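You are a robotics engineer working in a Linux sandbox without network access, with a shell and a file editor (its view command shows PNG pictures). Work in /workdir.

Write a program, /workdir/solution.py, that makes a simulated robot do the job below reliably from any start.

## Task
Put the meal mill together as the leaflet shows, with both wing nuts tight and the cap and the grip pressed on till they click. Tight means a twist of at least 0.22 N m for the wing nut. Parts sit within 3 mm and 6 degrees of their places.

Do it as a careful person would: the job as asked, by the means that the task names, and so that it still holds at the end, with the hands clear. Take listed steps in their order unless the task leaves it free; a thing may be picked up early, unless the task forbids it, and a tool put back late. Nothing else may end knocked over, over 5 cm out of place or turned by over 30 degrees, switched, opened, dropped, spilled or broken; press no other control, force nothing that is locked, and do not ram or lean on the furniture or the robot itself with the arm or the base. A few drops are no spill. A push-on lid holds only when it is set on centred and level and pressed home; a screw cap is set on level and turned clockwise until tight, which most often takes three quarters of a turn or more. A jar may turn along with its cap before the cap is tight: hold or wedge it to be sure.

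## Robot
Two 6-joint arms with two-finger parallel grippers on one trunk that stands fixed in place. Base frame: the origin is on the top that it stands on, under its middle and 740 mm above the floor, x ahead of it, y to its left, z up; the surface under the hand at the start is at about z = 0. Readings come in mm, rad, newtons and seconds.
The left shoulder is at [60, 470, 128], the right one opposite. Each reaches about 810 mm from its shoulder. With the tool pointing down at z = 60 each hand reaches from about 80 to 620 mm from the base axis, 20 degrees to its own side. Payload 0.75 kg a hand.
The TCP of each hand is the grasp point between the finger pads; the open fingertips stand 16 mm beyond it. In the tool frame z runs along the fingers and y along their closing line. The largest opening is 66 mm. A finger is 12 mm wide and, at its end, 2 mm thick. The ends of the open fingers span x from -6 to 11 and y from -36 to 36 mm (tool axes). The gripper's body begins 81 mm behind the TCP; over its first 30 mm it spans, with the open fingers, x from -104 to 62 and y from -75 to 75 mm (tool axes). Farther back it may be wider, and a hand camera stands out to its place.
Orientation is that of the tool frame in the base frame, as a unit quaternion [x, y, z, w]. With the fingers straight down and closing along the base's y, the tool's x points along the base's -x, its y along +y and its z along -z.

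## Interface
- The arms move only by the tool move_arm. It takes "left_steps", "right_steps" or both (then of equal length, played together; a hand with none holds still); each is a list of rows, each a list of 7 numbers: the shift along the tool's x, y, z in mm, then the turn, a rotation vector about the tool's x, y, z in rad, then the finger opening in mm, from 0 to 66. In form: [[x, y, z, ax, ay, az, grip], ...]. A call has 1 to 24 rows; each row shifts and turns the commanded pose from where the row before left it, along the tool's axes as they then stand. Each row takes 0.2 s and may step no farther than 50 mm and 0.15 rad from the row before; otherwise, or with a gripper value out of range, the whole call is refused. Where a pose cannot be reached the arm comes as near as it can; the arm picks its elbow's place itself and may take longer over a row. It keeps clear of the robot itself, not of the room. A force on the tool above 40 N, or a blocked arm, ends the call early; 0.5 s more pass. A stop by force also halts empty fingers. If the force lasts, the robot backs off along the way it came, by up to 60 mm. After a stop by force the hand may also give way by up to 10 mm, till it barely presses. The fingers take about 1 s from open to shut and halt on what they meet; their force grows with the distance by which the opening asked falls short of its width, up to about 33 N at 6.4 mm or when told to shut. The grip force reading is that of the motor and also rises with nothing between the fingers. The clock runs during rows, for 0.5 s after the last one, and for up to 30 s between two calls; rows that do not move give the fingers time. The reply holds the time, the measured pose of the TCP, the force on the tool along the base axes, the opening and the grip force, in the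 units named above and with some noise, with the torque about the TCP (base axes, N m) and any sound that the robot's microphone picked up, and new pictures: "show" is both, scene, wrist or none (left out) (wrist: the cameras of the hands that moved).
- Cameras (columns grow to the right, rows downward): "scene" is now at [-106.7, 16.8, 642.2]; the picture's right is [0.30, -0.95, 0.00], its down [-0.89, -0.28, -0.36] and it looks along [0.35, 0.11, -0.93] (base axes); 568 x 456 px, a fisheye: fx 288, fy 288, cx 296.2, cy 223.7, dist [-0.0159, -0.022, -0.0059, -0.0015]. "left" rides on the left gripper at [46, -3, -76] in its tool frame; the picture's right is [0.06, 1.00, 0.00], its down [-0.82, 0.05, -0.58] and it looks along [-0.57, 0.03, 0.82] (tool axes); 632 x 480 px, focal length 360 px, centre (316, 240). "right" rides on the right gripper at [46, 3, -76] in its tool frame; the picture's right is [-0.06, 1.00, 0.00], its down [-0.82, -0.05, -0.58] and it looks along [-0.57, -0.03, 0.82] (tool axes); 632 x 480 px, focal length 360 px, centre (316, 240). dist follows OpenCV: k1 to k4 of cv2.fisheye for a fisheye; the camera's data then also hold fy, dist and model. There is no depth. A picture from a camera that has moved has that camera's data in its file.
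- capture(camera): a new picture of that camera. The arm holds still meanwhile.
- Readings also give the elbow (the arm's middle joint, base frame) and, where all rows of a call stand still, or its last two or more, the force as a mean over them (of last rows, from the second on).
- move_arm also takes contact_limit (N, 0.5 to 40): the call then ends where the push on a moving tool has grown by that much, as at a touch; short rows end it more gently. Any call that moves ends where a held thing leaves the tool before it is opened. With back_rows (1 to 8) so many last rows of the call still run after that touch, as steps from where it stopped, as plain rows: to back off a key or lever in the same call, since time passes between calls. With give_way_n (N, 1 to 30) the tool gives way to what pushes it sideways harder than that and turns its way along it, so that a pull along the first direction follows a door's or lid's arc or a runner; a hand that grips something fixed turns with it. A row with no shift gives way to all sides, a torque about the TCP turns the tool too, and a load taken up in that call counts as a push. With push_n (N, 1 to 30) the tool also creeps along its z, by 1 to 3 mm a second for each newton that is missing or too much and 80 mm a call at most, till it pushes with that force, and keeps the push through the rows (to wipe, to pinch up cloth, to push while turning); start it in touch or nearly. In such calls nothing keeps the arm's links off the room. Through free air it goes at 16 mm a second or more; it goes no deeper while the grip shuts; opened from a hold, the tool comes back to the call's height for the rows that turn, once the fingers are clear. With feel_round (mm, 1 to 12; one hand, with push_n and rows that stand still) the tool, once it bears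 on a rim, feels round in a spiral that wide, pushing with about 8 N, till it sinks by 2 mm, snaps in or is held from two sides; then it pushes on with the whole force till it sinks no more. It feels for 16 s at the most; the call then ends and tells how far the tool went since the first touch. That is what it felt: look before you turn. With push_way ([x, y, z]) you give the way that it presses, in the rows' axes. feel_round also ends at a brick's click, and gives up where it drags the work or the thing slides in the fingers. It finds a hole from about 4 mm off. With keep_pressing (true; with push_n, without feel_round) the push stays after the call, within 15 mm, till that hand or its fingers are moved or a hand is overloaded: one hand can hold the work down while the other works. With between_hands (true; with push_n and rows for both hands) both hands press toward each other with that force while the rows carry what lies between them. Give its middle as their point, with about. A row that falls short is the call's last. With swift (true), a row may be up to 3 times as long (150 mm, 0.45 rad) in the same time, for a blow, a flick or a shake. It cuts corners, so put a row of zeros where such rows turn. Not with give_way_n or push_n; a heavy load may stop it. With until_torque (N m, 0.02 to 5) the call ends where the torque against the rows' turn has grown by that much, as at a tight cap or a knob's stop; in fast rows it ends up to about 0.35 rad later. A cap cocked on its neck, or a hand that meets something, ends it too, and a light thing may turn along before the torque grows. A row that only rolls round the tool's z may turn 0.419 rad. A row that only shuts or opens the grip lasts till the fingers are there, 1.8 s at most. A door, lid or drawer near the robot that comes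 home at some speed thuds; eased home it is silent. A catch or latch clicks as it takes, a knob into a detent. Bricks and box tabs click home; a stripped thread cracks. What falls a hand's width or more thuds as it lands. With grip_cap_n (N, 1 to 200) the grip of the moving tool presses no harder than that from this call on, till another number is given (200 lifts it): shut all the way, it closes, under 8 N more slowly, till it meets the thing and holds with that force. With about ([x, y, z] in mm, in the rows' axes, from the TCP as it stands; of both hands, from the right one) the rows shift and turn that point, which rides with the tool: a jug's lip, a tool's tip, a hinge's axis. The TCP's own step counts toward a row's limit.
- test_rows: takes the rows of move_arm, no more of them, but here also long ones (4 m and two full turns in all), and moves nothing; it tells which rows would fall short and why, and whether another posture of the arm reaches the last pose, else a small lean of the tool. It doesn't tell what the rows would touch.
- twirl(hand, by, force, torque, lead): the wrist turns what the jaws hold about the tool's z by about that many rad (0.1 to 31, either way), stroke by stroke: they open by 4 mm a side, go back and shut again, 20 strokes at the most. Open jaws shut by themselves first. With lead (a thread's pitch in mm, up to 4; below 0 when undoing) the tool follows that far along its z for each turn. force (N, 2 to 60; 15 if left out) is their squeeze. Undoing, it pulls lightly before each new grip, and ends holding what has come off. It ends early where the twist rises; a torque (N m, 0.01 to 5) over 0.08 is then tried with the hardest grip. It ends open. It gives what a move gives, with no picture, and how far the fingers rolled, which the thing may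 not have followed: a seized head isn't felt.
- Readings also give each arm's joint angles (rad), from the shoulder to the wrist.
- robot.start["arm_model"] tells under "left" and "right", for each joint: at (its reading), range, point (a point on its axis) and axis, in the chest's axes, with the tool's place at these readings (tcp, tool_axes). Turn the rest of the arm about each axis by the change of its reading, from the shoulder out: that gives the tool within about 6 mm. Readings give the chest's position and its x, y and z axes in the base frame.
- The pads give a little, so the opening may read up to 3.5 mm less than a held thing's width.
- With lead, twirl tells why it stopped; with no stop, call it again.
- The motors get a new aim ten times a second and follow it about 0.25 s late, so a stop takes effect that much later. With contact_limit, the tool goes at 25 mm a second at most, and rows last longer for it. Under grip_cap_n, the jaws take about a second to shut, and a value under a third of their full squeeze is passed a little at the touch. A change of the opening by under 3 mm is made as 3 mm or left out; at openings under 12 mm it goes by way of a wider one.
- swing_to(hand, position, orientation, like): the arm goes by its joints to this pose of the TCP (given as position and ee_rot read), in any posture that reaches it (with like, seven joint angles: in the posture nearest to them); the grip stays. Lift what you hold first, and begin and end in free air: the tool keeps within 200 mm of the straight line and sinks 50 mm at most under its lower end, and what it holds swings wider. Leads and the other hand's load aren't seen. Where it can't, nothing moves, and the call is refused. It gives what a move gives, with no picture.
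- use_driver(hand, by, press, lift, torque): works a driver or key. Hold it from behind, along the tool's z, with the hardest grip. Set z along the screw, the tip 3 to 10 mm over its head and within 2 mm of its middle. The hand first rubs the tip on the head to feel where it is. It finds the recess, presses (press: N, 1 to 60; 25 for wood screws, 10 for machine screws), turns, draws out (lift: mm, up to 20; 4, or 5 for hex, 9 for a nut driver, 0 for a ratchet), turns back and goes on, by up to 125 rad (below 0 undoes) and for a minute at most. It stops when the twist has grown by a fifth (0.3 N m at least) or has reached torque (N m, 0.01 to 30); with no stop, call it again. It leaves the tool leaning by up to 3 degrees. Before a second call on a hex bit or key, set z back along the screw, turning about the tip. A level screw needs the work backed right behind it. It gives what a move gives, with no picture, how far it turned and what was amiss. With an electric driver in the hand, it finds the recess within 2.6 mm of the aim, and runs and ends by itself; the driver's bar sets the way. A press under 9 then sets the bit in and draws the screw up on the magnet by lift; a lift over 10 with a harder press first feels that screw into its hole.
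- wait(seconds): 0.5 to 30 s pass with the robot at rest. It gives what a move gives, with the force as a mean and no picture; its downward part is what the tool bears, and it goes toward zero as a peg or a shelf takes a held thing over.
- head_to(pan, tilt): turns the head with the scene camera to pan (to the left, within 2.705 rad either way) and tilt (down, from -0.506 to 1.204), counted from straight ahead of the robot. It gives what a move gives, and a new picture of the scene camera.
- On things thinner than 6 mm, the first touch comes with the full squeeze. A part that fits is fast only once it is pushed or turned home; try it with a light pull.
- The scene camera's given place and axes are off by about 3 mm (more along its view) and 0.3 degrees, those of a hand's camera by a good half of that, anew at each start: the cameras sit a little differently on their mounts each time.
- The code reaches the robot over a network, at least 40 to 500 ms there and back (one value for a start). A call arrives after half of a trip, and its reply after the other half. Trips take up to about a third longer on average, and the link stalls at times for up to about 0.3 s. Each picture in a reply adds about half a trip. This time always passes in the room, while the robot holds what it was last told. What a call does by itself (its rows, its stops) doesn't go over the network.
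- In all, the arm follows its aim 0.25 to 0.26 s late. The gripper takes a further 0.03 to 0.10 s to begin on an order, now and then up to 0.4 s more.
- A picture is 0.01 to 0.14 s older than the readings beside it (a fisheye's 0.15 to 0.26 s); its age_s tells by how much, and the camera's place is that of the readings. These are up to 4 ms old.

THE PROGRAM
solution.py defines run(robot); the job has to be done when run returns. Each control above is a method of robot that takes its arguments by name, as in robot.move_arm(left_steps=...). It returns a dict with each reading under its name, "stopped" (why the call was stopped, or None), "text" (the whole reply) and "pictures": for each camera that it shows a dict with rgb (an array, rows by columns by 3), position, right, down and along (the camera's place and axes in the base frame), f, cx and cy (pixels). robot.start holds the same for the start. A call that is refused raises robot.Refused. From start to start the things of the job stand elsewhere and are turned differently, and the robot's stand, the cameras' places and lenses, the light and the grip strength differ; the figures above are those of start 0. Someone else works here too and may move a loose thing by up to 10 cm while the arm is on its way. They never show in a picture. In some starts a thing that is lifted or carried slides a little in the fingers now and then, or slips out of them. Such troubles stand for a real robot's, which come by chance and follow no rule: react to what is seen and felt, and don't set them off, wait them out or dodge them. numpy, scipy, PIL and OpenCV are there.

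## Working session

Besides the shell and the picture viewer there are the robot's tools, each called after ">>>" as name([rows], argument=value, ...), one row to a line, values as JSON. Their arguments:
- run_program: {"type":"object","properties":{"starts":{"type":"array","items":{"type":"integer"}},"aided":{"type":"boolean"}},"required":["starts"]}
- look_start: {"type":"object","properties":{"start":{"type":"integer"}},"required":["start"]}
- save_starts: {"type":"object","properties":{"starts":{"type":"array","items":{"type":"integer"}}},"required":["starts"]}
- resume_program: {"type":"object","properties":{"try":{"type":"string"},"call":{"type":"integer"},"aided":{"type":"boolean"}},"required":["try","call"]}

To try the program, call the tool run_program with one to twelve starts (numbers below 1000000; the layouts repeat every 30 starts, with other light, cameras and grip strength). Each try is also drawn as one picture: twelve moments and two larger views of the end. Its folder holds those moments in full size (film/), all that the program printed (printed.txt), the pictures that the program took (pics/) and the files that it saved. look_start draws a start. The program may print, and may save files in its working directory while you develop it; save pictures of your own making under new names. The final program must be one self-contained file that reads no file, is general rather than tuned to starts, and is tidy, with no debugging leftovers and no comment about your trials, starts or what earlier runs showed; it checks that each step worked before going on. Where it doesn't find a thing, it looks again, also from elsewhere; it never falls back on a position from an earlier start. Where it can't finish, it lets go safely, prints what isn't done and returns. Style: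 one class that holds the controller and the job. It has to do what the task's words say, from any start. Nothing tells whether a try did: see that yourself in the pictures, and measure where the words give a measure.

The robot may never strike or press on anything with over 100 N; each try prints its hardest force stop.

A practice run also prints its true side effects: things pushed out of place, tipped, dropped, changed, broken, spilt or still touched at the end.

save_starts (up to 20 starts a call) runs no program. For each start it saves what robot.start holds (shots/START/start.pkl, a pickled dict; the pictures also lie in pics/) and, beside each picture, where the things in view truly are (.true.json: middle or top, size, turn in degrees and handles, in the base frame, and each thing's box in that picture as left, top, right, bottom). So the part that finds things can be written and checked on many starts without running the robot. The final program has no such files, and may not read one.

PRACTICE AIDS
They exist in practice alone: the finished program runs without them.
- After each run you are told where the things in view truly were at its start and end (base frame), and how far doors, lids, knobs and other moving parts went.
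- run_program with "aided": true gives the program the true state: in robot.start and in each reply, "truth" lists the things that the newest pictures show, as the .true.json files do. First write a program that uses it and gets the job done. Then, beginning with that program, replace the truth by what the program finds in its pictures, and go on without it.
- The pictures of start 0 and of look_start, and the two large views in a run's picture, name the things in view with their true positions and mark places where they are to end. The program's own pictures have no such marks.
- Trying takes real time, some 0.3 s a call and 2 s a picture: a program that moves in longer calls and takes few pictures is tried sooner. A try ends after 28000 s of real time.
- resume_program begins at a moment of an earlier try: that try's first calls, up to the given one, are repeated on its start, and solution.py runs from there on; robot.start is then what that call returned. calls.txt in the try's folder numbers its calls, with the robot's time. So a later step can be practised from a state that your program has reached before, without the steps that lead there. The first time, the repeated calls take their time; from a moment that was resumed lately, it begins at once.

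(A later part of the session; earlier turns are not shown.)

>>> run_program(starts=[0,4,9,12,18,28])

```text
start 0: the program ran to its end; ended at 403 s after 146 calls; force stops 0; side effects: none; picture: runs/030_start0/film.png
truly, at the start (base frame, mm): meal pan middle [182.0, -166.0, 17.0], turned -11.0 degrees; mill shaft middle [110.0, 101.0, 104.0], turned -65.0 degrees; cone burr middle [290.0, -228.0, 17.0], turned 63.0 degrees; ring burr middle [52.0, -144.0, 14.0], turned -121.0 degrees; feed worm middle [246.0, -434.0, 16.0], turned 166.0 degrees; hopper middle [395.0, 190.0, 33.0], turned -90.0 degrees; spacer middle [325.0, 68.0, 10.0], turned 69.0 degrees; spacer middle [267.0, 361.0, 22.0], turned 140.0 degrees; bridge middle [547.0, -212.0, 17.0], turned -71.0 degrees; bush middle [209.0, 371.0, 23.0], turned -16.0 degrees; setting ring middle [350.0, -308.0, 7.0], turned -178.0 degrees; crank middle [522.0, -38.0, 23.0], turned 129.0 degrees; wing nut middle [158.0, 282.0, 8.0], turned -94.0 degrees; wing nut middle [356.0, 435.0, 8.0], turned 10.0 degrees; crank grip middle [335.0, 342.0, 15.0], turned -82.0 degrees; shaft cap middle [152.0, -295.0, 10.0], turned 66.0 degrees
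truly, at the end (base frame, mm): meal pan middle [182.0, -166.0, 17.0], turned -11.0 degrees; mill shaft middle [110.0, 101.0, 104.0], turned -65.0 degrees; cone burr middle [290.0, -228.0, 17.0], turned 63.0 degrees; ring burr middle [52.0, -144.0, 14.0], turned -121.0 degrees; feed worm middle [246.0, -434.0, 16.0], turned 166.0 degrees; hopper middle [395.0, 190.0, 33.0], turned -90.0 degrees; spacer middle [325.0, 68.0, 10.0], turned 69.0 degrees; spacer middle [267.0, 361.0, 22.0], turned 140.0 degrees; bridge middle [547.0, -212.0, 17.0], turned -71.0 degrees; bush middle [209.0, 371.0, 23.0], turned -16.0 degrees; setting ring middle [350.0, -308.0, 7.0], turned -178.0 degrees; crank middle [522.0, -38.0, 23.0], turned 129.0 degrees; wing nut middle [158.0, 282.0, 8.0], turned -94.0 degrees; wing nut middle [356.0, 435.0, 8.0], turned 10.0 degrees; crank grip middle [335.0, 342.0, 15.0], turned -82.0 degrees; shaft cap middle [152.0, -295.0, 10.0], turned 66.0 degrees

start 4: the program ran to its end; ended at 423 s after 152 calls; force stops 0; side effects: none; picture: runs/030_start4/film.png
truly, at the start (base frame, mm): meal pan middle [478.0, -108.0, 17.0], turned -116.0 degrees; mill shaft middle [267.0, 189.0, 104.0], turned -90.0 degrees; cone burr middle [122.0, -75.0, 17.0], turned -115.0 degrees; ring burr middle [225.0, -378.0, 14.0], turned -57.0 degrees; feed worm middle [225.0, -6.0, 16.0], turned -83.0 degrees; hopper middle [401.0, 211.0, 33.0], turned -84.0 degrees; spacer middle [186.0, 219.0, 10.0], turned -103.0 degrees; spacer middle [280.0, 232.0, 8.0], turned -173.0 degrees; bridge middle [369.0, -258.0, 17.0], turned -128.0 degrees; bush middle [541.0, -22.0, 11.0], turned 10.0 degrees; setting ring middle [163.0, -191.0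, 7.0], turned 84.0 degrees; crank middle [206.0, -282.0, 23.0], turned -172.0 degrees; wing nut middle [180.0, 151.0, 8.0], turned -99.0 degrees; wing nut middle [192.0, 378.0, 8.0], turned 23.0 degrees; crank grip middle [418.0, 379.0, 15.0], turned -28.0 degrees; shaft cap middle [465.0, -334.0, 10.0], turned 113.0 degrees
truly, at the end (base frame, mm): meal pan middle [478.0, -108.0, 17.0], turned -116.0 degrees; mill shaft middle [267.0, 189.0, 104.0], turned -90.0 degrees; cone burr middle [122.0, -75.0, 17.0], turned -115.0 degrees; ring burr middle [225.0, -378.0, 14.0], turned -57.0 degrees; feed worm middle [225.0, -6.0, 16.0], turned -83.0 degrees; hopper middle [401.0, 211.0, 33.0], turned -84.0 degrees; spacer middle [186.0, 219.0, 10.0], turned -103.0 degrees; spacer middle [280.0, 232.0, 8.0], turned -173.0 degrees; bridge middle [369.0, -258.0, 17.0], turned -128.0 degrees; bush middle [541.0, -22.0, 11.0], turned 10.0 degrees; setting ring middle [163.0, -191.0, 7.0], turned 84.0 degrees; crank middle [206.0, -282.0, 23.0], turned -172.0 degrees; wing nut middle [180.0, 151.0, 8.0], turned -99.0 degrees; wing nut middle [192.0, 378.0, 8.0], turned 23.0 degrees; crank grip middle [418.0, 379.0, 15.0], turned -28.0 degrees; shaft cap middle [465.0, -334.0, 10.0], turned 113.0 degrees

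start 9: the program ran to its end; ended at 377 s after 145 calls; force stops 0; side effects: none; picture: runs/030_start9/film.png
truly, at the start (base frame, mm): meal pan middle [191.0, -247.0, 17.0], turned 26.0 degrees; mill shaft middle [274.0, 200.0, 104.0], turned -98.0 degrees; cone burr middle [224.0, -57.0, 17.0], turned -111.0 degrees; ring burr middle [241.0, -399.0, 14.0], turned 76.0 degrees; feed worm middle [117.0, -113.0, 16.0], turned 163.0 degrees; hopper middle [416.0, 196.0, 33.0], turned -90.0 degrees; spacer middle [295.0, 418.0, 10.0], turned -156.0 degrees; spacer middle [184.0, 391.0, 10.0], turned -148.0 degrees; bridge middle [517.0, -223.0, 17.0], turned -128.0 degrees; bush middle [291.0, 75.0, 11.0], turned 127.0 degrees; setting ring middle [463.0, -345.0, 7.0], turned -45.0 degrees; crank middle [327.0, -197.0, 23.0], turned -143.0 degrees; wing nut middle [133.0, 251.0, 20.0], turned -48.0 degrees; wing nut middle [178.0, 46.0, 8.0], turned 165.0 degrees; crank grip middle [378.0, 352.0, 15.0], turned 68.0 degrees; shaft cap middle [365.0, -310.0, 10.0], turned -138.0 degrees
truly, at the end (base frame, mm): meal pan middle [191.0, -247.0, 17.0], turned 26.0 degrees; mill shaft middle [274.0, 200.0, 104.0], turned -98.0 degrees; cone burr middle [224.0, -57.0, 17.0], turned -111.0 degrees; ring burr middle [241.0, -399.0, 14.0], turned 76.0 degrees; feed worm middle [117.0, -113.0, 16.0], turned 163.0 degrees; hopper middle [416.0, 196.0, 33.0], turned -90.0 degrees; spacer middle [295.0, 418.0, 10.0], turned -156.0 degrees; spacer middle [184.0, 391.0, 10.0], turned -148.0 degrees; bridge middle [517.0, -223.0, 17.0], turned -128.0 degrees; bush middle [291.0, 75.0, 11.0], turned 127.0 degrees; setting ring middle [463.0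, -345.0, 7.0], turned -45.0 degrees; crank middle [327.0, -197.0, 23.0], turned -143.0 degrees; wing nut middle [133.0, 251.0, 20.0], turned -48.0 degrees; wing nut middle [178.0, 46.0, 8.0], turned 165.0 degrees; crank grip middle [378.0, 352.0, 15.0], turned 68.0 degrees; shaft cap middle [365.0, -310.0, 10.0], turned -138.0 degrees

start 12: the program ran to its end; ended at 378 s after 147 calls; force stops 0; side effects: none; picture: runs/030_start12/film.png
truly, at the start (base frame, mm): meal pan middle [175.0, -96.0, 17.0], turned 80.0 degrees; mill shaft middle [277.0, 181.0, 104.0], turned -96.0 degrees; cone burr middle [444.0, -122.0, 17.0], turned -51.0 degrees; ring burr middle [155.0, -259.0, 14.0], turned -102.0 degrees; feed worm middle [318.0, -177.0, 16.0], turned 25.0 degrees; hopper middle [406.0, 211.0, 33.0], turned -77.0 degrees; spacer middle [155.0, 165.0, 10.0], turned -100.0 degrees; spacer middle [424.0, 14.0, 10.0], turned 25.0 degrees; bridge middle [427.0, -287.0, 17.0], turned -78.0 degrees; bush middle [172.0, 272.0, 23.0], turned -57.0 degrees; setting ring middle [31.0, -306.0, 7.0], turned 93.0 degrees; crank middle [297.0, -265.0, 23.0], turned 148.0 degrees; wing nut middle [245.0, 371.0, 8.0], turned 14.0 degrees; wing nut middle [183.0, -6.0, 8.0], turned -108.0 degrees; crank grip middle [340.0, 369.0, 15.0], turned -101.0 degrees; shaft cap middle [527.0, -231.0, 10.0], turned 95.0 degrees
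truly, at the end (base frame, mm): meal pan middle [175.0, -96.0, 17.0], turned 80.0 degrees; mill shaft middle [277.0, 181.0, 104.0], turned -96.0 degrees; cone burr middle [444.0, -122.0, 17.0], turned -51.0 degrees; ring burr middle [155.0, -259.0, 14.0], turned -102.0 degrees; feed worm middle [318.0, -177.0, 16.0], turned 25.0 degrees; hopper middle [406.0, 211.0, 33.0], turned -77.0 degrees; spacer middle [155.0, 165.0, 10.0], turned -100.0 degrees; spacer middle [424.0, 14.0, 10.0], turned 25.0 degrees; bridge middle [427.0, -287.0, 17.0], turned -78.0 degrees; bush middle [172.0, 272.0, 23.0], turned -57.0 degrees; setting ring middle [31.0, -306.0, 7.0], turned 93.0 degrees; crank middle [297.0, -265.0, 23.0], turned 148.0 degrees; wing nut middle [245.0, 371.0, 8.0], turned 14.0 degrees; wing nut middle [183.0, -6.0, 8.0], turned -108.0 degrees; crank grip middle [340.0, 369.0, 15.0], turned -101.0 degrees; shaft cap middle [527.0, -231.0, 10.0], turned 95.0 degrees

start 18: the program ran to its end; ended at 414 s after 151 calls; force stops 0; side effects: none; picture: runs/030_start18/film.png
truly, at the start (base frame, mm): meal pan middle [380.0, -139.0, 17.0], turned -69.0 degrees; mill shaft middle [166.0, 269.0, 104.0], turned -94.0 degrees; cone burr middle [150.0, -87.0, 17.0], turned 174.0 degrees; ring burr middle [257.0, -405.0, 14.0], turned -93.0 degrees; feed worm middle [449.0, 129.0, 16.0], turned -39.0 degrees; hopper middle [395.0, 304.0, 33.0], turned -83.0 degrees; spacer middle [268.0, 319.0, 8.0], turned -148.0 degrees; spacer middle [434.0, 430.0, 10.0], turned 23.0 degrees; bridge middle [574.0, -27.0, 17.0], turned -64.0 degrees; bush middle [182.0, 350.0, 11.0], turned -149.0 degrees; setting ring middle [70.0, -224.0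, 7.0], turned -149.0 degrees; crank middle [184.0, 102.0, 23.0], turned 172.0 degrees; wing nut middle [275.0, 449.0, 8.0], turned 89.0 degrees; wing nut middle [385.0, 531.0, 8.0], turned 92.0 degrees; crank grip middle [233.0, 514.0, 15.0], turned -145.0 degrees; shaft cap middle [76.0, -8.0, 10.0], turned 17.0 degrees
truly, at the end (base frame, mm): meal pan middle [380.0, -139.0, 17.0], turned -69.0 degrees; mill shaft middle [166.0, 269.0, 104.0], turned -94.0 degrees; cone burr middle [150.0, -87.0, 17.0], turned 174.0 degrees; ring burr middle [257.0, -405.0, 14.0], turned -93.0 degrees; feed worm middle [449.0, 129.0, 16.0], turned -39.0 degrees; hopper middle [434.0, 349.0, 33.0], turned -82.0 degrees; spacer middle [268.0, 319.0, 8.0], turned -148.0 degrees; spacer middle [434.0, 430.0, 10.0], turned 23.0 degrees; bridge middle [574.0, -27.0, 17.0], turned -64.0 degrees; bush middle [182.0, 350.0, 11.0], turned -149.0 degrees; setting ring middle [70.0, -224.0, 7.0], turned -149.0 degrees; crank middle [184.0, 102.0, 23.0], turned 172.0 degrees; wing nut middle [275.0, 449.0, 8.0], turned 89.0 degrees; wing nut middle [385.0, 531.0, 8.0], turned 92.0 degrees; crank grip middle [233.0, 514.0, 15.0], turned -145.0 degrees; shaft cap middle [76.0, -8.0, 10.0], turned 17.0 degrees

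start 28: the program ran to its end; ended at 359 s after 143 calls; force stops 0; side effects: none; picture: runs/030_start28/film.png
truly, at the start (base frame, mm): meal pan middle [393.0, -352.0, 17.0], turned -16.0 degrees; mill shaft middle [261.0, 196.0, 104.0], turned -73.0 degrees; cone burr middle [214.0, -97.0, 17.0], turned 73.0 degrees; ring burr middle [276.0, -327.0, 14.0], turned -124.0 degrees; feed worm middle [243.0, -497.0, 16.0], turned 110.0 degrees; hopper middle [408.0, 187.0, 33.0], turned -96.0 degrees; spacer middle [235.0, 363.0, 22.0], turned -22.0 degrees; spacer middle [164.0, 187.0, 10.0], turned -111.0 degrees; bridge middle [578.0, -209.0, 17.0], turned -129.0 degrees; bush middle [158.0, 83.0, 11.0], turned -78.0 degrees; setting ring middle [454.0, -154.0, 7.0], turned -74.0 degrees; crank middle [307.0, -225.0, 23.0], turned -7.0 degrees; wing nut middle [272.0, 29.0, 16.0], turned 2.0 degrees; wing nut middle [156.0, 238.0, 8.0], turned 121.0 degrees; crank grip middle [457.0, -22.0, 15.0], turned -83.0 degrees; shaft cap middle [144.0, -270.0, 10.0], turned -103.0 degrees
truly, at the end (base frame, mm): meal pan middle [393.0, -352.0, 17.0], turned -16.0 degrees; mill shaft middle [261.0, 196.0, 104.0], turned -73.0 degrees; cone burr middle [214.0, -97.0, 17.0], turned 73.0 degrees; ring burr middle [276.0, -327.0, 14.0], turned -124.0 degrees; feed worm middle [243.0, -497.0, 16.0], turned 110.0 degrees; hopper middle [408.0, 187.0, 33.0], turned -96.0 degrees; spacer middle [235.0, 363.0, 22.0], turned -22.0 degrees; spacer middle [164.0, 187.0, 10.0], turned -111.0 degrees; bridge middle [578.0, -209.0, 17.0], turned -129.0 degrees; bush middle [158.0, 83.0, 11.0], turned -78.0 degrees; setting ring middle [454.0,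 -154.0, 7.0], turned -74.0 degrees; crank middle [307.0, -225.0, 23.0], turned -7.0 degrees; wing nut middle [272.0, 29.0, 16.0], turned 2.0 degrees; wing nut middle [156.0, 238.0, 8.0], turned 121.0 degrees; crank grip middle [457.0, -22.0, 15.0], turned -83.0 degrees; shaft cap middle [144.0, -270.0, 10.0], turned -103.0 degrees
```

```bash
cd /workdir; ls; wc -l src/*; cat cfg.json; cat solution.py; cat src/a_geo.py
```

```text
__pycache__
build
cfg.json
ex
lib0.py
lib1.py
mill_d.pkl
mills.pkl
pics
ramp_out.pkl
runs
shots
solution.py
src
start0
tools
view
vis1.py
   246 src/a_geo.py
    60 src/b_models.py
   123 src/b_parts.py
   379 src/c_see.py
   294 src/d_job.py
   374 src/e_look.py
   196 src/f_plan.py
   503 src/g_work.py
  2175 total
{"raw":"ex/collect.py"}
import sys,os
os.environ["OMP_NUM_THREADS"]=os.environ["OPENBLAS_NUM_THREADS"]="1"
sys.path[:0]=['/workdir','/workdir/tools']
from devjob import *
class Dev(Logged,Assembler): pass
def run(robot):
    cfg=json.load(open('/workdir/cfg.json'));first=0
    if cfg.get('raw'): return exec(open('/workdir/'+cfg['raw']).read(),{**globals(),'robot':robot})
    if cfg.get('restore'): a=Dev.__new__(Dev);a.robot=robot
    else: a=Dev(robot)
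    a.setup()
    try:
        if cfg.get('restore'):
            a.restore(glob.glob('/workdir/runs/%s*'%cfg['restore'])[0]+'/ck_%s.pkl'%cfg.get('ck',cfg['first']));first=cfg['first']
        else:
            a.tag='prepare';a.prepare();a.check_truth();a.checkpoint('found');a.tag='room';a.make_room()
        if cfg.get('pre'): exec(open('/workdir/'+cfg['pre']).read(),{**globals(),'a':a})
        for i,st in list(enumerate(STAGES))[first:cfg.get('last',99)]:
            if i in cfg.get('skip',()): continue
            a.checkpoint(i);a.tag=st.name;a.say('STAGE',i,st.name)
            if not a.fit_part(st):
                a.say('FAILED',i,st.name)
                if not (cfg.get('go_on') and sum(t.seated for t in a.things)>i+1): break
        else:
            a.checkpoint(cfg.get('last',99))
            if 'last' not in cfg:
                a.tag='square';a.say('STAGE square');a.square_crank();a.say('ALL DONE')
        if cfg.get('post'): exec(open('/workdir/'+cfg['post']).read(),{**globals(),'a':a})
        for h in SIDE: a.park(h)
    except Exception:
        import traceback;a.say('CRASH',traceback.format_exc()[-1200:])
    finally:
        a.checkpoint('end')
"""Puts the meal mill together with two arms, by sight and by touch.

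Lengths are in mm and angles in rad. A pose is a 4x4 frame in the robot's base frame.
The parts are known as meshes, which are fitted to the edges in the pictures. The arms
are calibrated on the mill's body, so all planning is done in true poses.
"""
from itertools import product
from types import SimpleNamespace as Record

import cv2
import numpy as np
from numpy import pi, radians
from numpy.linalg import inv, norm
from scipy.ndimage import percentile_filter
from scipy.optimize import least_squares
from scipy.sparse.csgraph import dijkstra
from scipy.spatial import ConvexHull, cKDTree
from scipy.spatial.transform import Rotation

# ---------------------------------------------------------------------------- frames


def spin(axis, angle):
    """The frame, or stack of frames, turned about axis 0, 1 or 2."""
    angle = np.asarray(angle, float)
    out = np.tile(np.eye(4), angle.shape + (1, 1))
    a, b = (axis + 1) % 3, (axis + 2) % 3
    out[..., a, a] = out[..., b, b] = np.cos(angle)
    out[..., b, a], out[..., a, b] = np.sin(angle), -np.sin(angle)
    return out


def rx(angle):
    return spin(0, angle)


def ry(angle):
    return spin(1, angle)


def rz(angle):
    return spin(2, angle)


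def shift(x=0.0, y=0.0, z=0.0):
    """The frame, or stack of frames, shifted by x, y and z."""
    offset = np.stack(np.broadcast_arrays(x, y, z), -1)
    out = np.tile(np.eye(4), offset.shape[:-1] + (1, 1))
    out[..., :3, 3] = offset
    return out


def nudge(step):
    """The frame for a shift and a rotation vector."""
    out = shift(*step[:3])
    out[:3, :3] = Rotation.from_rotvec(step[3:]).as_matrix()
    return out


def step_of(pose):
    """The shift and the rotation vector of a frame or of a stack of frames."""
    turn = Rotation.from_matrix(pose[..., :3, :3]).as_rotvec()
    return np.concatenate([pose[..., :3, 3], turn], -1)


def placed(pose, points):
    return np.asarray(points, float) @ pose[:3, :3].T + pose[:3, 3]


def unit(vectors):
    return vectors / (norm(vectors, axis=-1, keepdims=True) + 1e-12)


def box_corners(points):
    return np.array(list(product(*zip(points.min(0), points.max(0)))))


def between(first, last, count):
    """Poses in even steps along the straight way; the last is included, the first is not."""
    step = step_of(inv(first) @ last)
    return np.array([first @ nudge(step * (i + 1) / count) for i in range(count)])


def pointing(yaw, pitch):
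    """The tool's axes with the fingers down, leant towards the heading yaw by pitch."""
    return rz(yaw) @ ry(pi - np.asarray(pitch))


# ------------------------------------------------------------------------------ arms

SIDE = {'left': -1.0, 'right': 1.0}
OTHER = {'left': 'right', 'right': 'left'}
SHOULDER = {hand: np.array([60.0, -470.0 * side, 128.0]) for hand, side in SIDE.items()}
UPPER_ARM, ELBOW_BEND, FOREARM, HAND_LENGTH = 305.88, 0.19595, 300.0, 199.75
JOINT_LOW = np.array([-2.9, -1.7, 0.46, -2.95, 0.3, -2.95])
JOINT_HIGH = np.array([2.9, 1.17, 3.0, 2.95, 2.14, 2.95])
JOINT_FRICTION = np.array([4.0, 9.0, 7.0, 3.0, 3.0, 5.0]) * 1e-3
JOINT_LEVER = np.array([450.0, 450.0, 350.0, 200.0, 200.0, 130.0])
FULL_OPENING = 66.0


def links(hand, joints):
    """The frames of the elbow, the wrist and the tool."""
    side, q = SIDE[hand], np.moveaxis(np.asarray(joints, float), -1, 0)
    elbow = shift(*SHOULDER[hand]) @ rz(side * q[0]) @ ry(q[1] + ELBOW_BEND) @ shift(z=UPPER_ARM)
    wrist = elbow @ ry(q[2] - ELBOW_BEND - pi / 2) @ shift(x=FOREARM)
    tool = wrist @ rx(side * q[3]) @ ry(q[4]) @ rx(side * q[5]) @ ry(pi / 2) @ shift(z=HAND_LENGTH)
    return elbow, wrist, tool


def forward(hand, joints):
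    return links(hand, joints)[2]


def backward(hand, pose):
    """The joints for a tool pose or a stack of them; NaN where it is too far."""
    side = SIDE[hand]
    x, y, z = np.moveaxis(pose[..., :3, 3] - pose[..., :3, 2] * HAND_LENGTH - SHOULDER[hand], -1, 0)
    heading, span = np.arctan2(y, x), np.sqrt(x * x + y * y + z * z)
    with np.errstate(invalid='ignore'):
        inner = np.arccos((UPPER_ARM**2 + span**2 - FOREARM**2) / (2 * UPPER_ARM * span))
        elbow = np.arccos((UPPER_ARM**2 + FOREARM**2 - span**2) / (2 * UPPER_ARM * FOREARM))
    lift, bend = np.arctan2(np.hypot(x, y), z) - inner - ELBOW_BEND, pi - elbow + ELBOW_BEND
    m = ry(pi / 2 - lift - bend) @ rz(-heading) @ pose @ ry(-pi / 2)
    return np.stack([side * heading, lift, bend, side * np.arctan2(m[..., 1, 0], -m[..., 2, 0]),
                     np.arccos(np.clip(m[..., 0, 0], -1, 1)),
                     side * np.arctan2(m[..., 0, 1], m[..., 0, 2])], -1)


def joint_room(joints):
    """How far the joints are from their nearest limit; negative where there is no solution."""
    return np.nan_to_num(np.minimum(joints - JOINT_LOW, JOINT_HIGH - joints).min(-1), nan=-1.0)


def reading_pose(reply, hand):
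    pose = shift(*reply[hand + '_position'])
    pose[:3, :3] = Rotation.from_quat(reply[hand + '_ee_rot']).as_matrix()
    return pose


# ---------------------------------------------------------------------------- meshes
# A loft is a stack of closed rings of points, an array of rings by points by 3.


def circle(radius, z, count=24):
    angle = np.arange(count) * 2 * pi / count
    radius *= 1 + (pi / count) ** 2 / 3
    return np.c_[radius * np.cos(angle), radius * np.sin(angle), np.full(count, float(z))]


def square(width, z, count=24):
    ring = circle(1.0, z, count)
    ring[:, :2] *= width / 2 / abs(ring[:, :2]).max(1, keepdims=True)
    return ring


def lathe(*profile, count=24):
    """A turned shape, from (radius, z) pairs or ready rings, going out, up and in again."""
    return np.array([circle(*ring, count) if len(ring) == 2 else ring for ring in profile])


def capped(*rings):
    ends = [np.broadcast_to(ring.mean(0), ring.shape) for ring in (rings[0], rings[-1])]
    return np.array([ends[0], *rings, ends[1]])


def rectangle(x0, x1, y0, y1, z):
    return np.array([(x0, y0, z), (x1, y0, z), (x1, y1, z), (x0, y1, z)], float)


def prism(corners, z0, z1):
    return capped(*(np.c_[corners, np.full(len(corners), float(z))] for z in (z0, z1)))


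def box(x0, x1, y0, y1, z0, z1):
    return capped(rectangle(x0, x1, y0, y1, z0), rectangle(x0, x1, y0, y1, z1))


def octagon(x0, x1, y0, y1, z, cut):
    return np.array([(x0 + cut, y0, z), (x1 - cut, y0, z), (x1, y0 + cut, z), (x1, y1 - cut, z),
                     (x1 - cut, y1, z), (x0 + cut, y1, z), (x0, y1 - cut, z), (x0, y0 + cut, z)], float)


def soft_box(x0, x1, y0, y1, z0, z1, cut):
    """A box with rounded edges."""
    return capped(*(octagon(x0 + inset, x1 - inset, y0 + inset, y1 - inset, z, cut - 0.6 * inset)
                    for inset, z in ((cut, z0), (0, z0 + cut), (0, z1 - cut), (cut, z1))))


def mouth(ring, x=0.0, y=0.0):
    """The rim of a hole in an upward face."""
    top = ring + (x, y, 0.01)
    return np.array([top - (0, 0, 0.2), top, np.broadcast_to(top.mean(0), top.shape)])


def both_ways(*lofts):
    return [placed(rz(angle), loft) for loft in lofts for angle in (0, pi)]


def solid(*lofts):
    """The mesh of some lofts: corners, triangles, and edges with their two faces' normals."""
    corners, triangles, edges, normals, start = [], [], [], [], 0
    for loft in lofts:
        index = start + np.arange(loft[..., 0].size).reshape(loft.shape[:2])
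        beside, next_point = np.roll(index, -1, 1), np.roll(loft, -1, 1)
        faces = unit(np.cross(next_point[1:] - loft[:-1], loft[1:] - next_point[:-1]))
        triangles += [np.dstack([index[:-1], beside[:-1], beside[1:]]),
                      np.dstack([index[:-1], beside[1:], index[1:]])]
        edges += [np.dstack([index[:-1], index[1:]]), np.dstack([index[1:-1], beside[1:-1]])]
        normals += [np.stack([np.roll(faces, 1, 1), faces], 2), np.stack([faces[:-1], faces[1:]], 2)]
        if np.allclose(loft[0], loft[-1]):
            edges.append(np.c_[index[0], beside[0]])
            normals.append(np.stack([faces[-1], faces[0]], 1))
        corners.append(loft.reshape(-1, 3))
        start += index.size
    corners = np.concatenate(corners)
    triangles = np.concatenate([t.reshape(-1, 3) for t in triangles])
    edges = np.concatenate([e.reshape(-1, 2) for e in edges])
    normals = np.concatenate([n.reshape(-1, 2, 3) for n in normals])
    a, b, c = corners[triangles.T]
    flatness = (normals[:, 0] * normals[:, 1]).sum(1)
    keep = ((norm(corners[edges[:, 0]] - corners[edges[:, 1]], axis=1) > 1e-6)
            & (flatness < 0.99999) & (norm(normals, axis=2).min(1) > 0.5))
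    return Record(corners=corners, triangles=triangles[norm(np.cross(b - a, c - a), axis=1) > 1e-6],
                  edges=edges[keep], normals=normals[keep], sharp=flatness[keep] < 0.65)


def joined(things):
    """Some things as one, with the pose of the first."""
    parts = [(inv(things[0].pose) @ thing.pose, thing.kind.mesh) for thing in things]
    starts = np.cumsum([0] + [len(mesh.corners) for _, mesh in parts])
    columns = zip(*((placed(pose, mesh.corners), mesh.triangles + start, mesh.edges + start,
                     mesh.normals @ pose[:3, :3].T, mesh.sharp) for (pose, mesh), start in zip(parts, starts)))
    mesh = Record(**dict(zip(('corners', 'triangles', 'edges', 'normals', 'sharp'), map(np.concatenate, columns))))
    return Record(kind=Record(mesh=mesh, paint=None, colour=None), pose=things[0].pose)


def cloud_of(mesh, spacing=4.0):
    """Points spread evenly over a mesh."""
    points = []
    for triangle in mesh.corners[mesh.triangles]:
        count = int(norm(triangle - triangle[[1, 2, 0]], axis=1).max() / spacing) + 1
        u, v = np.array(np.triu_indices(count + 1)) / count
        points.append(np.c_[u, v - u, 1 - v] @ triangle)
    points = np.concatenate(points)
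    return points[np.unique(np.round(points / spacing), axis=0, return_index=True)[1]]
```

```bash
cd /workdir; cat src/b_models.py src/b_parts.py
```

```text
# -------------------------------------------------------------------------- the hand

FINGER = ((-30, -15.2, 18.1, 2.8, 19.6), (16, -1.3, 8.5, -0.4, 1.3))      # z, x from, to, y from, to
FINGER_ROOT = ((-75, -24, 24, 4, 24), (-44, -27, 27, 3, 24), (-30, -18, 19, 2.8, 20))
HAND_BOXES = ((-22, 22, -76, 76, -108, -75), (20, 66, -13, 13, -92, -66), (-105, -25, -28, 28, -138, -91),
              (-33, 33, -32, 32, -235, -81))


def finger_loft(sections, opening, side=1, grow=0.0):
    return capped(*(rectangle(x0 - grow, x1 + grow,
                              *sorted(side * (opening / 2 + y) for y in (y0 - grow, y1 + grow)),
                              z + grow * (z > 0)) for z, x0, x1, y0, y1 in sections))


def fingers(opening, grow=0.0, sections=FINGER_ROOT[:2] + FINGER):
    return [finger_loft(sections, opening, side, grow) for side in (-1, 1)]


def planes_of(lofts):
    """The bounding planes of each loft's convex hull, as one padded array."""
    planes = [np.unique(ConvexHull(loft.reshape(-1, 3)).equations.round(6), axis=0) for loft in lofts]
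    return np.array([np.resize(p, (max(map(len, planes)), 4)) for p in planes], np.float32)


HAND_BODY = [box(*size) for size in HAND_BOXES]
BODY_PLANES = planes_of(HAND_BODY)
FINGER_PLANES = planes_of([finger_loft(FINGER, 0), finger_loft(FINGER_ROOT, 0)])
HAND_CLOUD = cloud_of(solid(*HAND_BODY, *fingers(FULL_OPENING)), 10)
HAND_CORNERS = np.unique(np.concatenate([loft[1:-1].reshape(-1, 3) for loft in (*HAND_BODY, *fingers(1.0))]), axis=0)


def within(points, low, high):
    """The points that lie inside a box."""
    (x, y, z), low, high = points.T, np.float32(low), np.float32(high)
    return points.take(np.flatnonzero((x > low[0]) & (x < high[0]) & (y > low[1]) & (y < high[1])
                                      & (z > low[2]) & (z < high[2])), axis=0)


def gap(points, planes):
    """The least distance, or somewhat less, of any of the points from any of the hulls."""
    if not len(points):
        return np.inf
    flat = planes.reshape(-1, 4)
    return float((flat[:, :3] @ points.T + flat[:, 3:]).reshape(*planes.shape[:2], -1).max(1).min())


def rod(start, end, radius):
    """The loft of a rod of the robot."""
    axis = unit(np.subtract(end, start))
    u = unit(np.cross(axis, (0.3, 0.5, 0.8)))
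    ring = circle(radius, 0, int(radius / 2))[:, :2] @ [u, np.cross(axis, u)]
    return np.linspace(start, end, int(norm(np.subtract(end, start)) / 14) + 2)[:, None] + ring


FEET = solid(rod((-10, 0, -10), (-70, 0, 680), 42), lathe((58, 0), (58, 60), (0, 60)),
             *(lathe((112, 0), (112, 14), (72, 16), (72, 85), (60, 90), (60, 165), (0, 165)) + shoulder * (1, 1, 0)
               for shoulder in SHOULDER.values()))
FEET_CLOUD = cloud_of(FEET, 10)


# ------------------------------------------------------------------------- the parts
# Each has its origin in the middle of its bottom. Ears, lugs and wings lie along y.

ROUND = 24
PITCHES = (0, -12, 12, -24, 24, -33, 33, -40, 40, -44, 46, 50, 54)
STEEP_PITCHES = (*PITCHES, -50, -60, 62, -72, 72, -84, 84)


def pinches(width, spots, depth, pitches=PITCHES, headings=(0,), cost=0.0, axes=np.eye(4)):
    """Grips that close on a spot of a part, depth behind the fingertips. The first spot is best."""
    return [Record(width=width, cost=cost + 0.3 * rank + abs(pitch) / 100,
                   pose=shift(*spot) @ axes @ pointing(radians(heading), radians(pitch)) @ shift(-3, 0, depth - 16))
            for rank, spot in enumerate(spots) for heading in headings for pitch in pitches]


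def round_pinches(width, z, depth=5, headings=(0,)):
    """Grips across a turned part; those off its axis are for when it lies on its side."""
    return [*pinches(width, [(0, 0, z)], depth, STEEP_PITCHES, headings),
            *(grip for x in (-2.5, 2.5) for grip in pinches(width, [(x, 0, z)], depth, (-43, -40, 47, 50), headings))]


def kind_of(colour, lofts, order=ROUND, tilts=(0,), grips=(), painted=None):
    """A kind of thing. It looks the same at order turns, and can rest at these tilts about y."""
    mesh = solid(*lofts)
    middle = (mesh.corners.min(0) + mesh.corners.max(0)) / 2
    rests = [ry(radians(tilt)) @ shift(*-middle) for tilt in tilts]
    radius = norm(mesh.corners - middle, axis=1).max()
    cloud = cloud_of(mesh, 3.0 if len(grips) or len(lofts) > 9 and radius < 200 else 6.0 if radius < 90 else 12.0)
    for grip in grips:
        seen = placed(inv(grip.pose), cloud)
        grip.run_up = max(55.0, 40 - seen[(abs(seen[:, :2]) < (35, grip.width / 2 + 25)).all(1), 2].min())
    return Record(colour=colour, mesh=mesh, paint=solid(*lofts[:painted]), cloud=cloud, middle=middle,
                  radius=radius, order=order,
                  rests=[shift(z=-placed(rest, mesh.corners)[:, 2].min()) @ rest for rest in rests],
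                  grips=[g for g in grips if gap(placed(inv(g.pose), cloud), BODY_PLANES) > 8])


def tray_ring(inset, z):
    return octagon(inset - 29, 29 - inset, inset - 28, 60 - inset, z, 2.0)


POST = 74.0
CRANK_ARM = 110.0
LEG = np.array([(-49.6, 33.6), (-41.6, 30.6), (49.6, 30.6), (49.6, 49.6), (-49.6, 49.6)])
WING = placed(rz(pi / 2) @ rx(pi / 2),
              prism([(7.5, 2), (12, 3), (19, 12), (19, 20), (12.3, 21), (7.5, 13)], -2, 2))
PANELS = list(product(range(6, 200, 88), range(-204, 200, 102)))
WALL_PINCHES = [Record(width=2.0, cost=0.1 + abs(pitch) / 100 + abs(abs(side) - 30) / 200,
                       pose=rz(radians(side)) @ shift(48.5, 0, 47) @ ry(radians(24))
                       @ pointing(way * pi / 2, radians(pitch)) @ shift(-3, 0, -8))
                for side in (-45, -30, -15, 0, 15, 30, 45) for way in (-1, 1) for pitch in (-20, 0, 20, 35)]

KINDS = {
    'mill': kind_of('red', [
        box(-73.8, 58.8, -83.6, 83.6, 0.4, 8), box(-49.6, 49.6, -49.6, 49.6, 46.8, 73.4),
        box(40, 49.6, -31, 31, 8, 46.8), prism(LEG, 8, 46.8)[:-1], prism(LEG[::-1] * (1, -1), 8, 46.8)[:-1],
        lathe((37, 73.4), (37, 95.2), (29.1, 95.2), (29.1, 80.1), (23.6, 80.1), (23.6, 74.2), (4.6, 74.2),
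              (4.6, 74.1), count=32),
        *(lathe((5, 8), (5, 8.6), (0, 9.5), count=12) + (x, y, 0) for x in (-57.9, 43.7) for y in (-69.6, 69.6)),
        *both_ways(soft_box(-12.4, 12.4, 46, 86.1, 49.2, 72.4, 1.6), mouth(rectangle(28.8, 36.7, -6, 6, 95.2)),
                   lathe((3.85, 73), (3.85, 206.1), (2.9, 207.9), (0, 207.9), count=16) + (0, POST, 0))], 1),
    'pan': kind_of('dark', [
        soft_box(-6, 6, -60, -24, 10, 32, 1.4),
        capped(tray_ring(0, 0), tray_ring(0, 34), tray_ring(1.2, 34), tray_ring(1.2, 1.2))], 1,
        grips=[*pinches(12, [(0, -43, 22), (0, -48, 22)], 10, (0, -8, 8, -15, 15, -20, 20, -25, 25, -35, 35, 45), (90, 270)),
               *pinches(58, [(0, 10, 24), (0, -12, 24), (0, 35, 24)], 8, PITCHES, (90, 270), 0.5),
               *pinches(1.2, [(0, 59.4, 27)], 8, PITCHES, (0, 180), 1.0)],
        painted=1),
    'shaft': kind_of('steel', [
        lathe((0, 0), (2.8, 0), (4, 2), (4, 22), (8, 22), (8, 27.5), square(10, 27.5), square(10, 91),
              (5, 96.6), (5, 166), square(7.1, 166), square(7.1, 178.2), (2.9, 184), (2.9, 193.2), (1.5, 196),
              (0, 196))], 4, (91.2,),
        pinches(10, [(0, 0, 135), (0, 0, 110)], 12, STEEP_PITCHES, (0, 22, 45, 68))),
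    'cone burr': kind_of('dark', [
        lathe(square(10.3, 0), (20.7, 0), (17.75, 17), (12.35, 34), square(10.3, 34), square(10.3, 0))], 4, (0, 104, 180),
        pinches(34, [(0, 0, 24), (0, 0, 16)], 8, STEEP_PITCHES, range(0, 90, 15))),
    'worm': kind_of('gold', [
        lathe(square(10.4, 0), (11.1, 0), (11.1, 32), square(10.4, 32), square(10.4, 0))], 4, (0, 90),
        pinches(23, [(0, 0, 19)], 8, STEEP_PITCHES, range(0, 90, 15))),
    'ring burr': kind_of('dark', [
        lathe((23.3, 0), (28.75, 0), (28.75, 28), (23.3, 28), (23.3, 0), count=32),
        *both_ways(box(-4.5, 4.5, 28.4, 35.6, 8, 17.7))], 2, (0,),
        pinches(58, [(0, 0, 20), (0, 0, 16)], 8, STEEP_PITCHES, range(45, 136, 9))),
    'hopper': kind_of('steel', [
        lathe((31, 0), (32.6, 0), (32.6, 14.5), (57.8, 66), (55.5, 66), (29.9, 13.4), (23.3, 13), (23.3, 10), (31, 10),
              (31, 0), count=32),
        *both_ways(box(-12.8, 12.8, 56.5, 87.6, 60.2, 66), mouth(circle(5.05, 66), 0, POST))], 2,
        grips=WALL_PINCHES, painted=1),
    'spacer': kind_of('dark', [lathe((4.8, 0), (8.8, 0), (8.8, 20), (5.0, 20), (4.8, 0))], ROUND, (0, 90),
                      round_pinches(18, 12, 6)),
    'bridge': kind_of('red', [
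        box(-14, 14, -90, 90, 0, 10), mouth(circle(8.1, 10)), *both_ways(mouth(circle(4.8, 10), 0, POST))], 2,
        grips=[*pinches(28, [(0, 0, 5), (0, 20, 5), (0, -20, 5)], 4, PITCHES[:9], (90,)),
               *pinches(28, [(0, 0, 8), (0, 35, 8), (0, -35, 8)], 3, PITCHES[:9], (90,), 0.6)]),
    'bush': kind_of('gold', [
        lathe((5.2, 0), (8, 0), (8, 10), (12.1, 10), (12.1, 22), (5.2, 22), (5.2, 0))], ROUND, (0, 90, 180),
        [*round_pinches(24, 16.5, 4), *pinches(24, [(0, 0, 14)], 4, (-140, -130, 130, 140))]),
    'wing nut': kind_of('gold', [lathe((4.3, 0), (8, 0), (8, 11), (4.3, 11), (4.3, 0)), *both_ways(WING)], 2,
                        (0, 90), [*round_pinches(38, 16),
                                  *pinches(11, [(-4, 0, 5.5)], 4, PITCHES[:9], (90, 270), 1.0, ry(-pi / 2))]),
    'setting ring': kind_of('gold', [lathe((5.2, 0), (16.4, 0), (16.4, 14), (5.3, 14), (5.2, 0))], ROUND, (0, 90),
                            round_pinches(32, 9)),
    'crank': kind_of('dark', [
        lathe((0, 0), (12, 0), (12, 14), square(7.3, 14), square(7.3, 0)), box(8, CRANK_ARM - 7, -7, 7, 5, 13),
        lathe((0, 0), (11, 0), (11, 14), (0, 14)) + (CRANK_ARM, 0, 0),
        lathe((3.9, 14), (3.9, 42.5), (2.5, 45), (0, 45), count=16) + (CRANK_ARM, 0, 0)], 1,
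        grips=pinches(14, [(30, 0, 9), (45, 0, 9), (65, 0, 9)], 5, PITCHES[:9], (0, 180)), painted=3),
    'grip': kind_of('wood', [
        lathe((0, 1), (4.2, 1), (4.2, 0), (13.1, 0), (13.1, 34.5), (15.6, 47.4), (13.3, 57), (8, 60), (0, 60))],
        ROUND, (0, 87), [*pinches(26, [(0, 0, 26)], 8, STEEP_PITCHES), *pinches(31, [(0, 0, 45)], 10)]),
    'cap': kind_of('dark', [lathe((0, 1), (3.2, 1), (3.2, 0), (10, 0), (10, 16), (6, 20), (0, 20))], ROUND,
                   (0, 90, 180), [*round_pinches(20, 10, 6), *pinches(20, [(0, 0, 9)], 5, (-140, -130, 130, 140))]),
    'block': kind_of('brown', [box(-35, 35, -55, 55, 0, 26)], 2),
    'board': kind_of('brown', [box(-50, 50, -50, 50, 0, 12),
                               *(box(x - 3, x + 3, y - 3, y + 3, 12, 20) for x in (-26, 26) for y in (-26, 26))], 4),
    'rest': kind_of('brown', [box(-6, 6, -39, 39, 0, 12), *both_ways(box(-28, 28, 39, 51, 0, 12))], 2),
    'tin': kind_of('gold', [lathe((66, 0), (66, 150)), lathe((66, 150), (66, 176), (0, 176))], painted=1),
    'leaflet': kind_of('red', [placed(shift(-75) @ ry(-pi / 3), loft) for loft in (
        *(mouth(rectangle(x + 12, x + 36, y + 34, y + 68, 0.1)) for x, y in PANELS), box(0, 303, -209, 209, -3, 0),
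        *(mouth(rectangle(x, x + 88, y, y + 102, 0)) for x, y in PANELS))], 1, painted=len(PANELS)),
}
```

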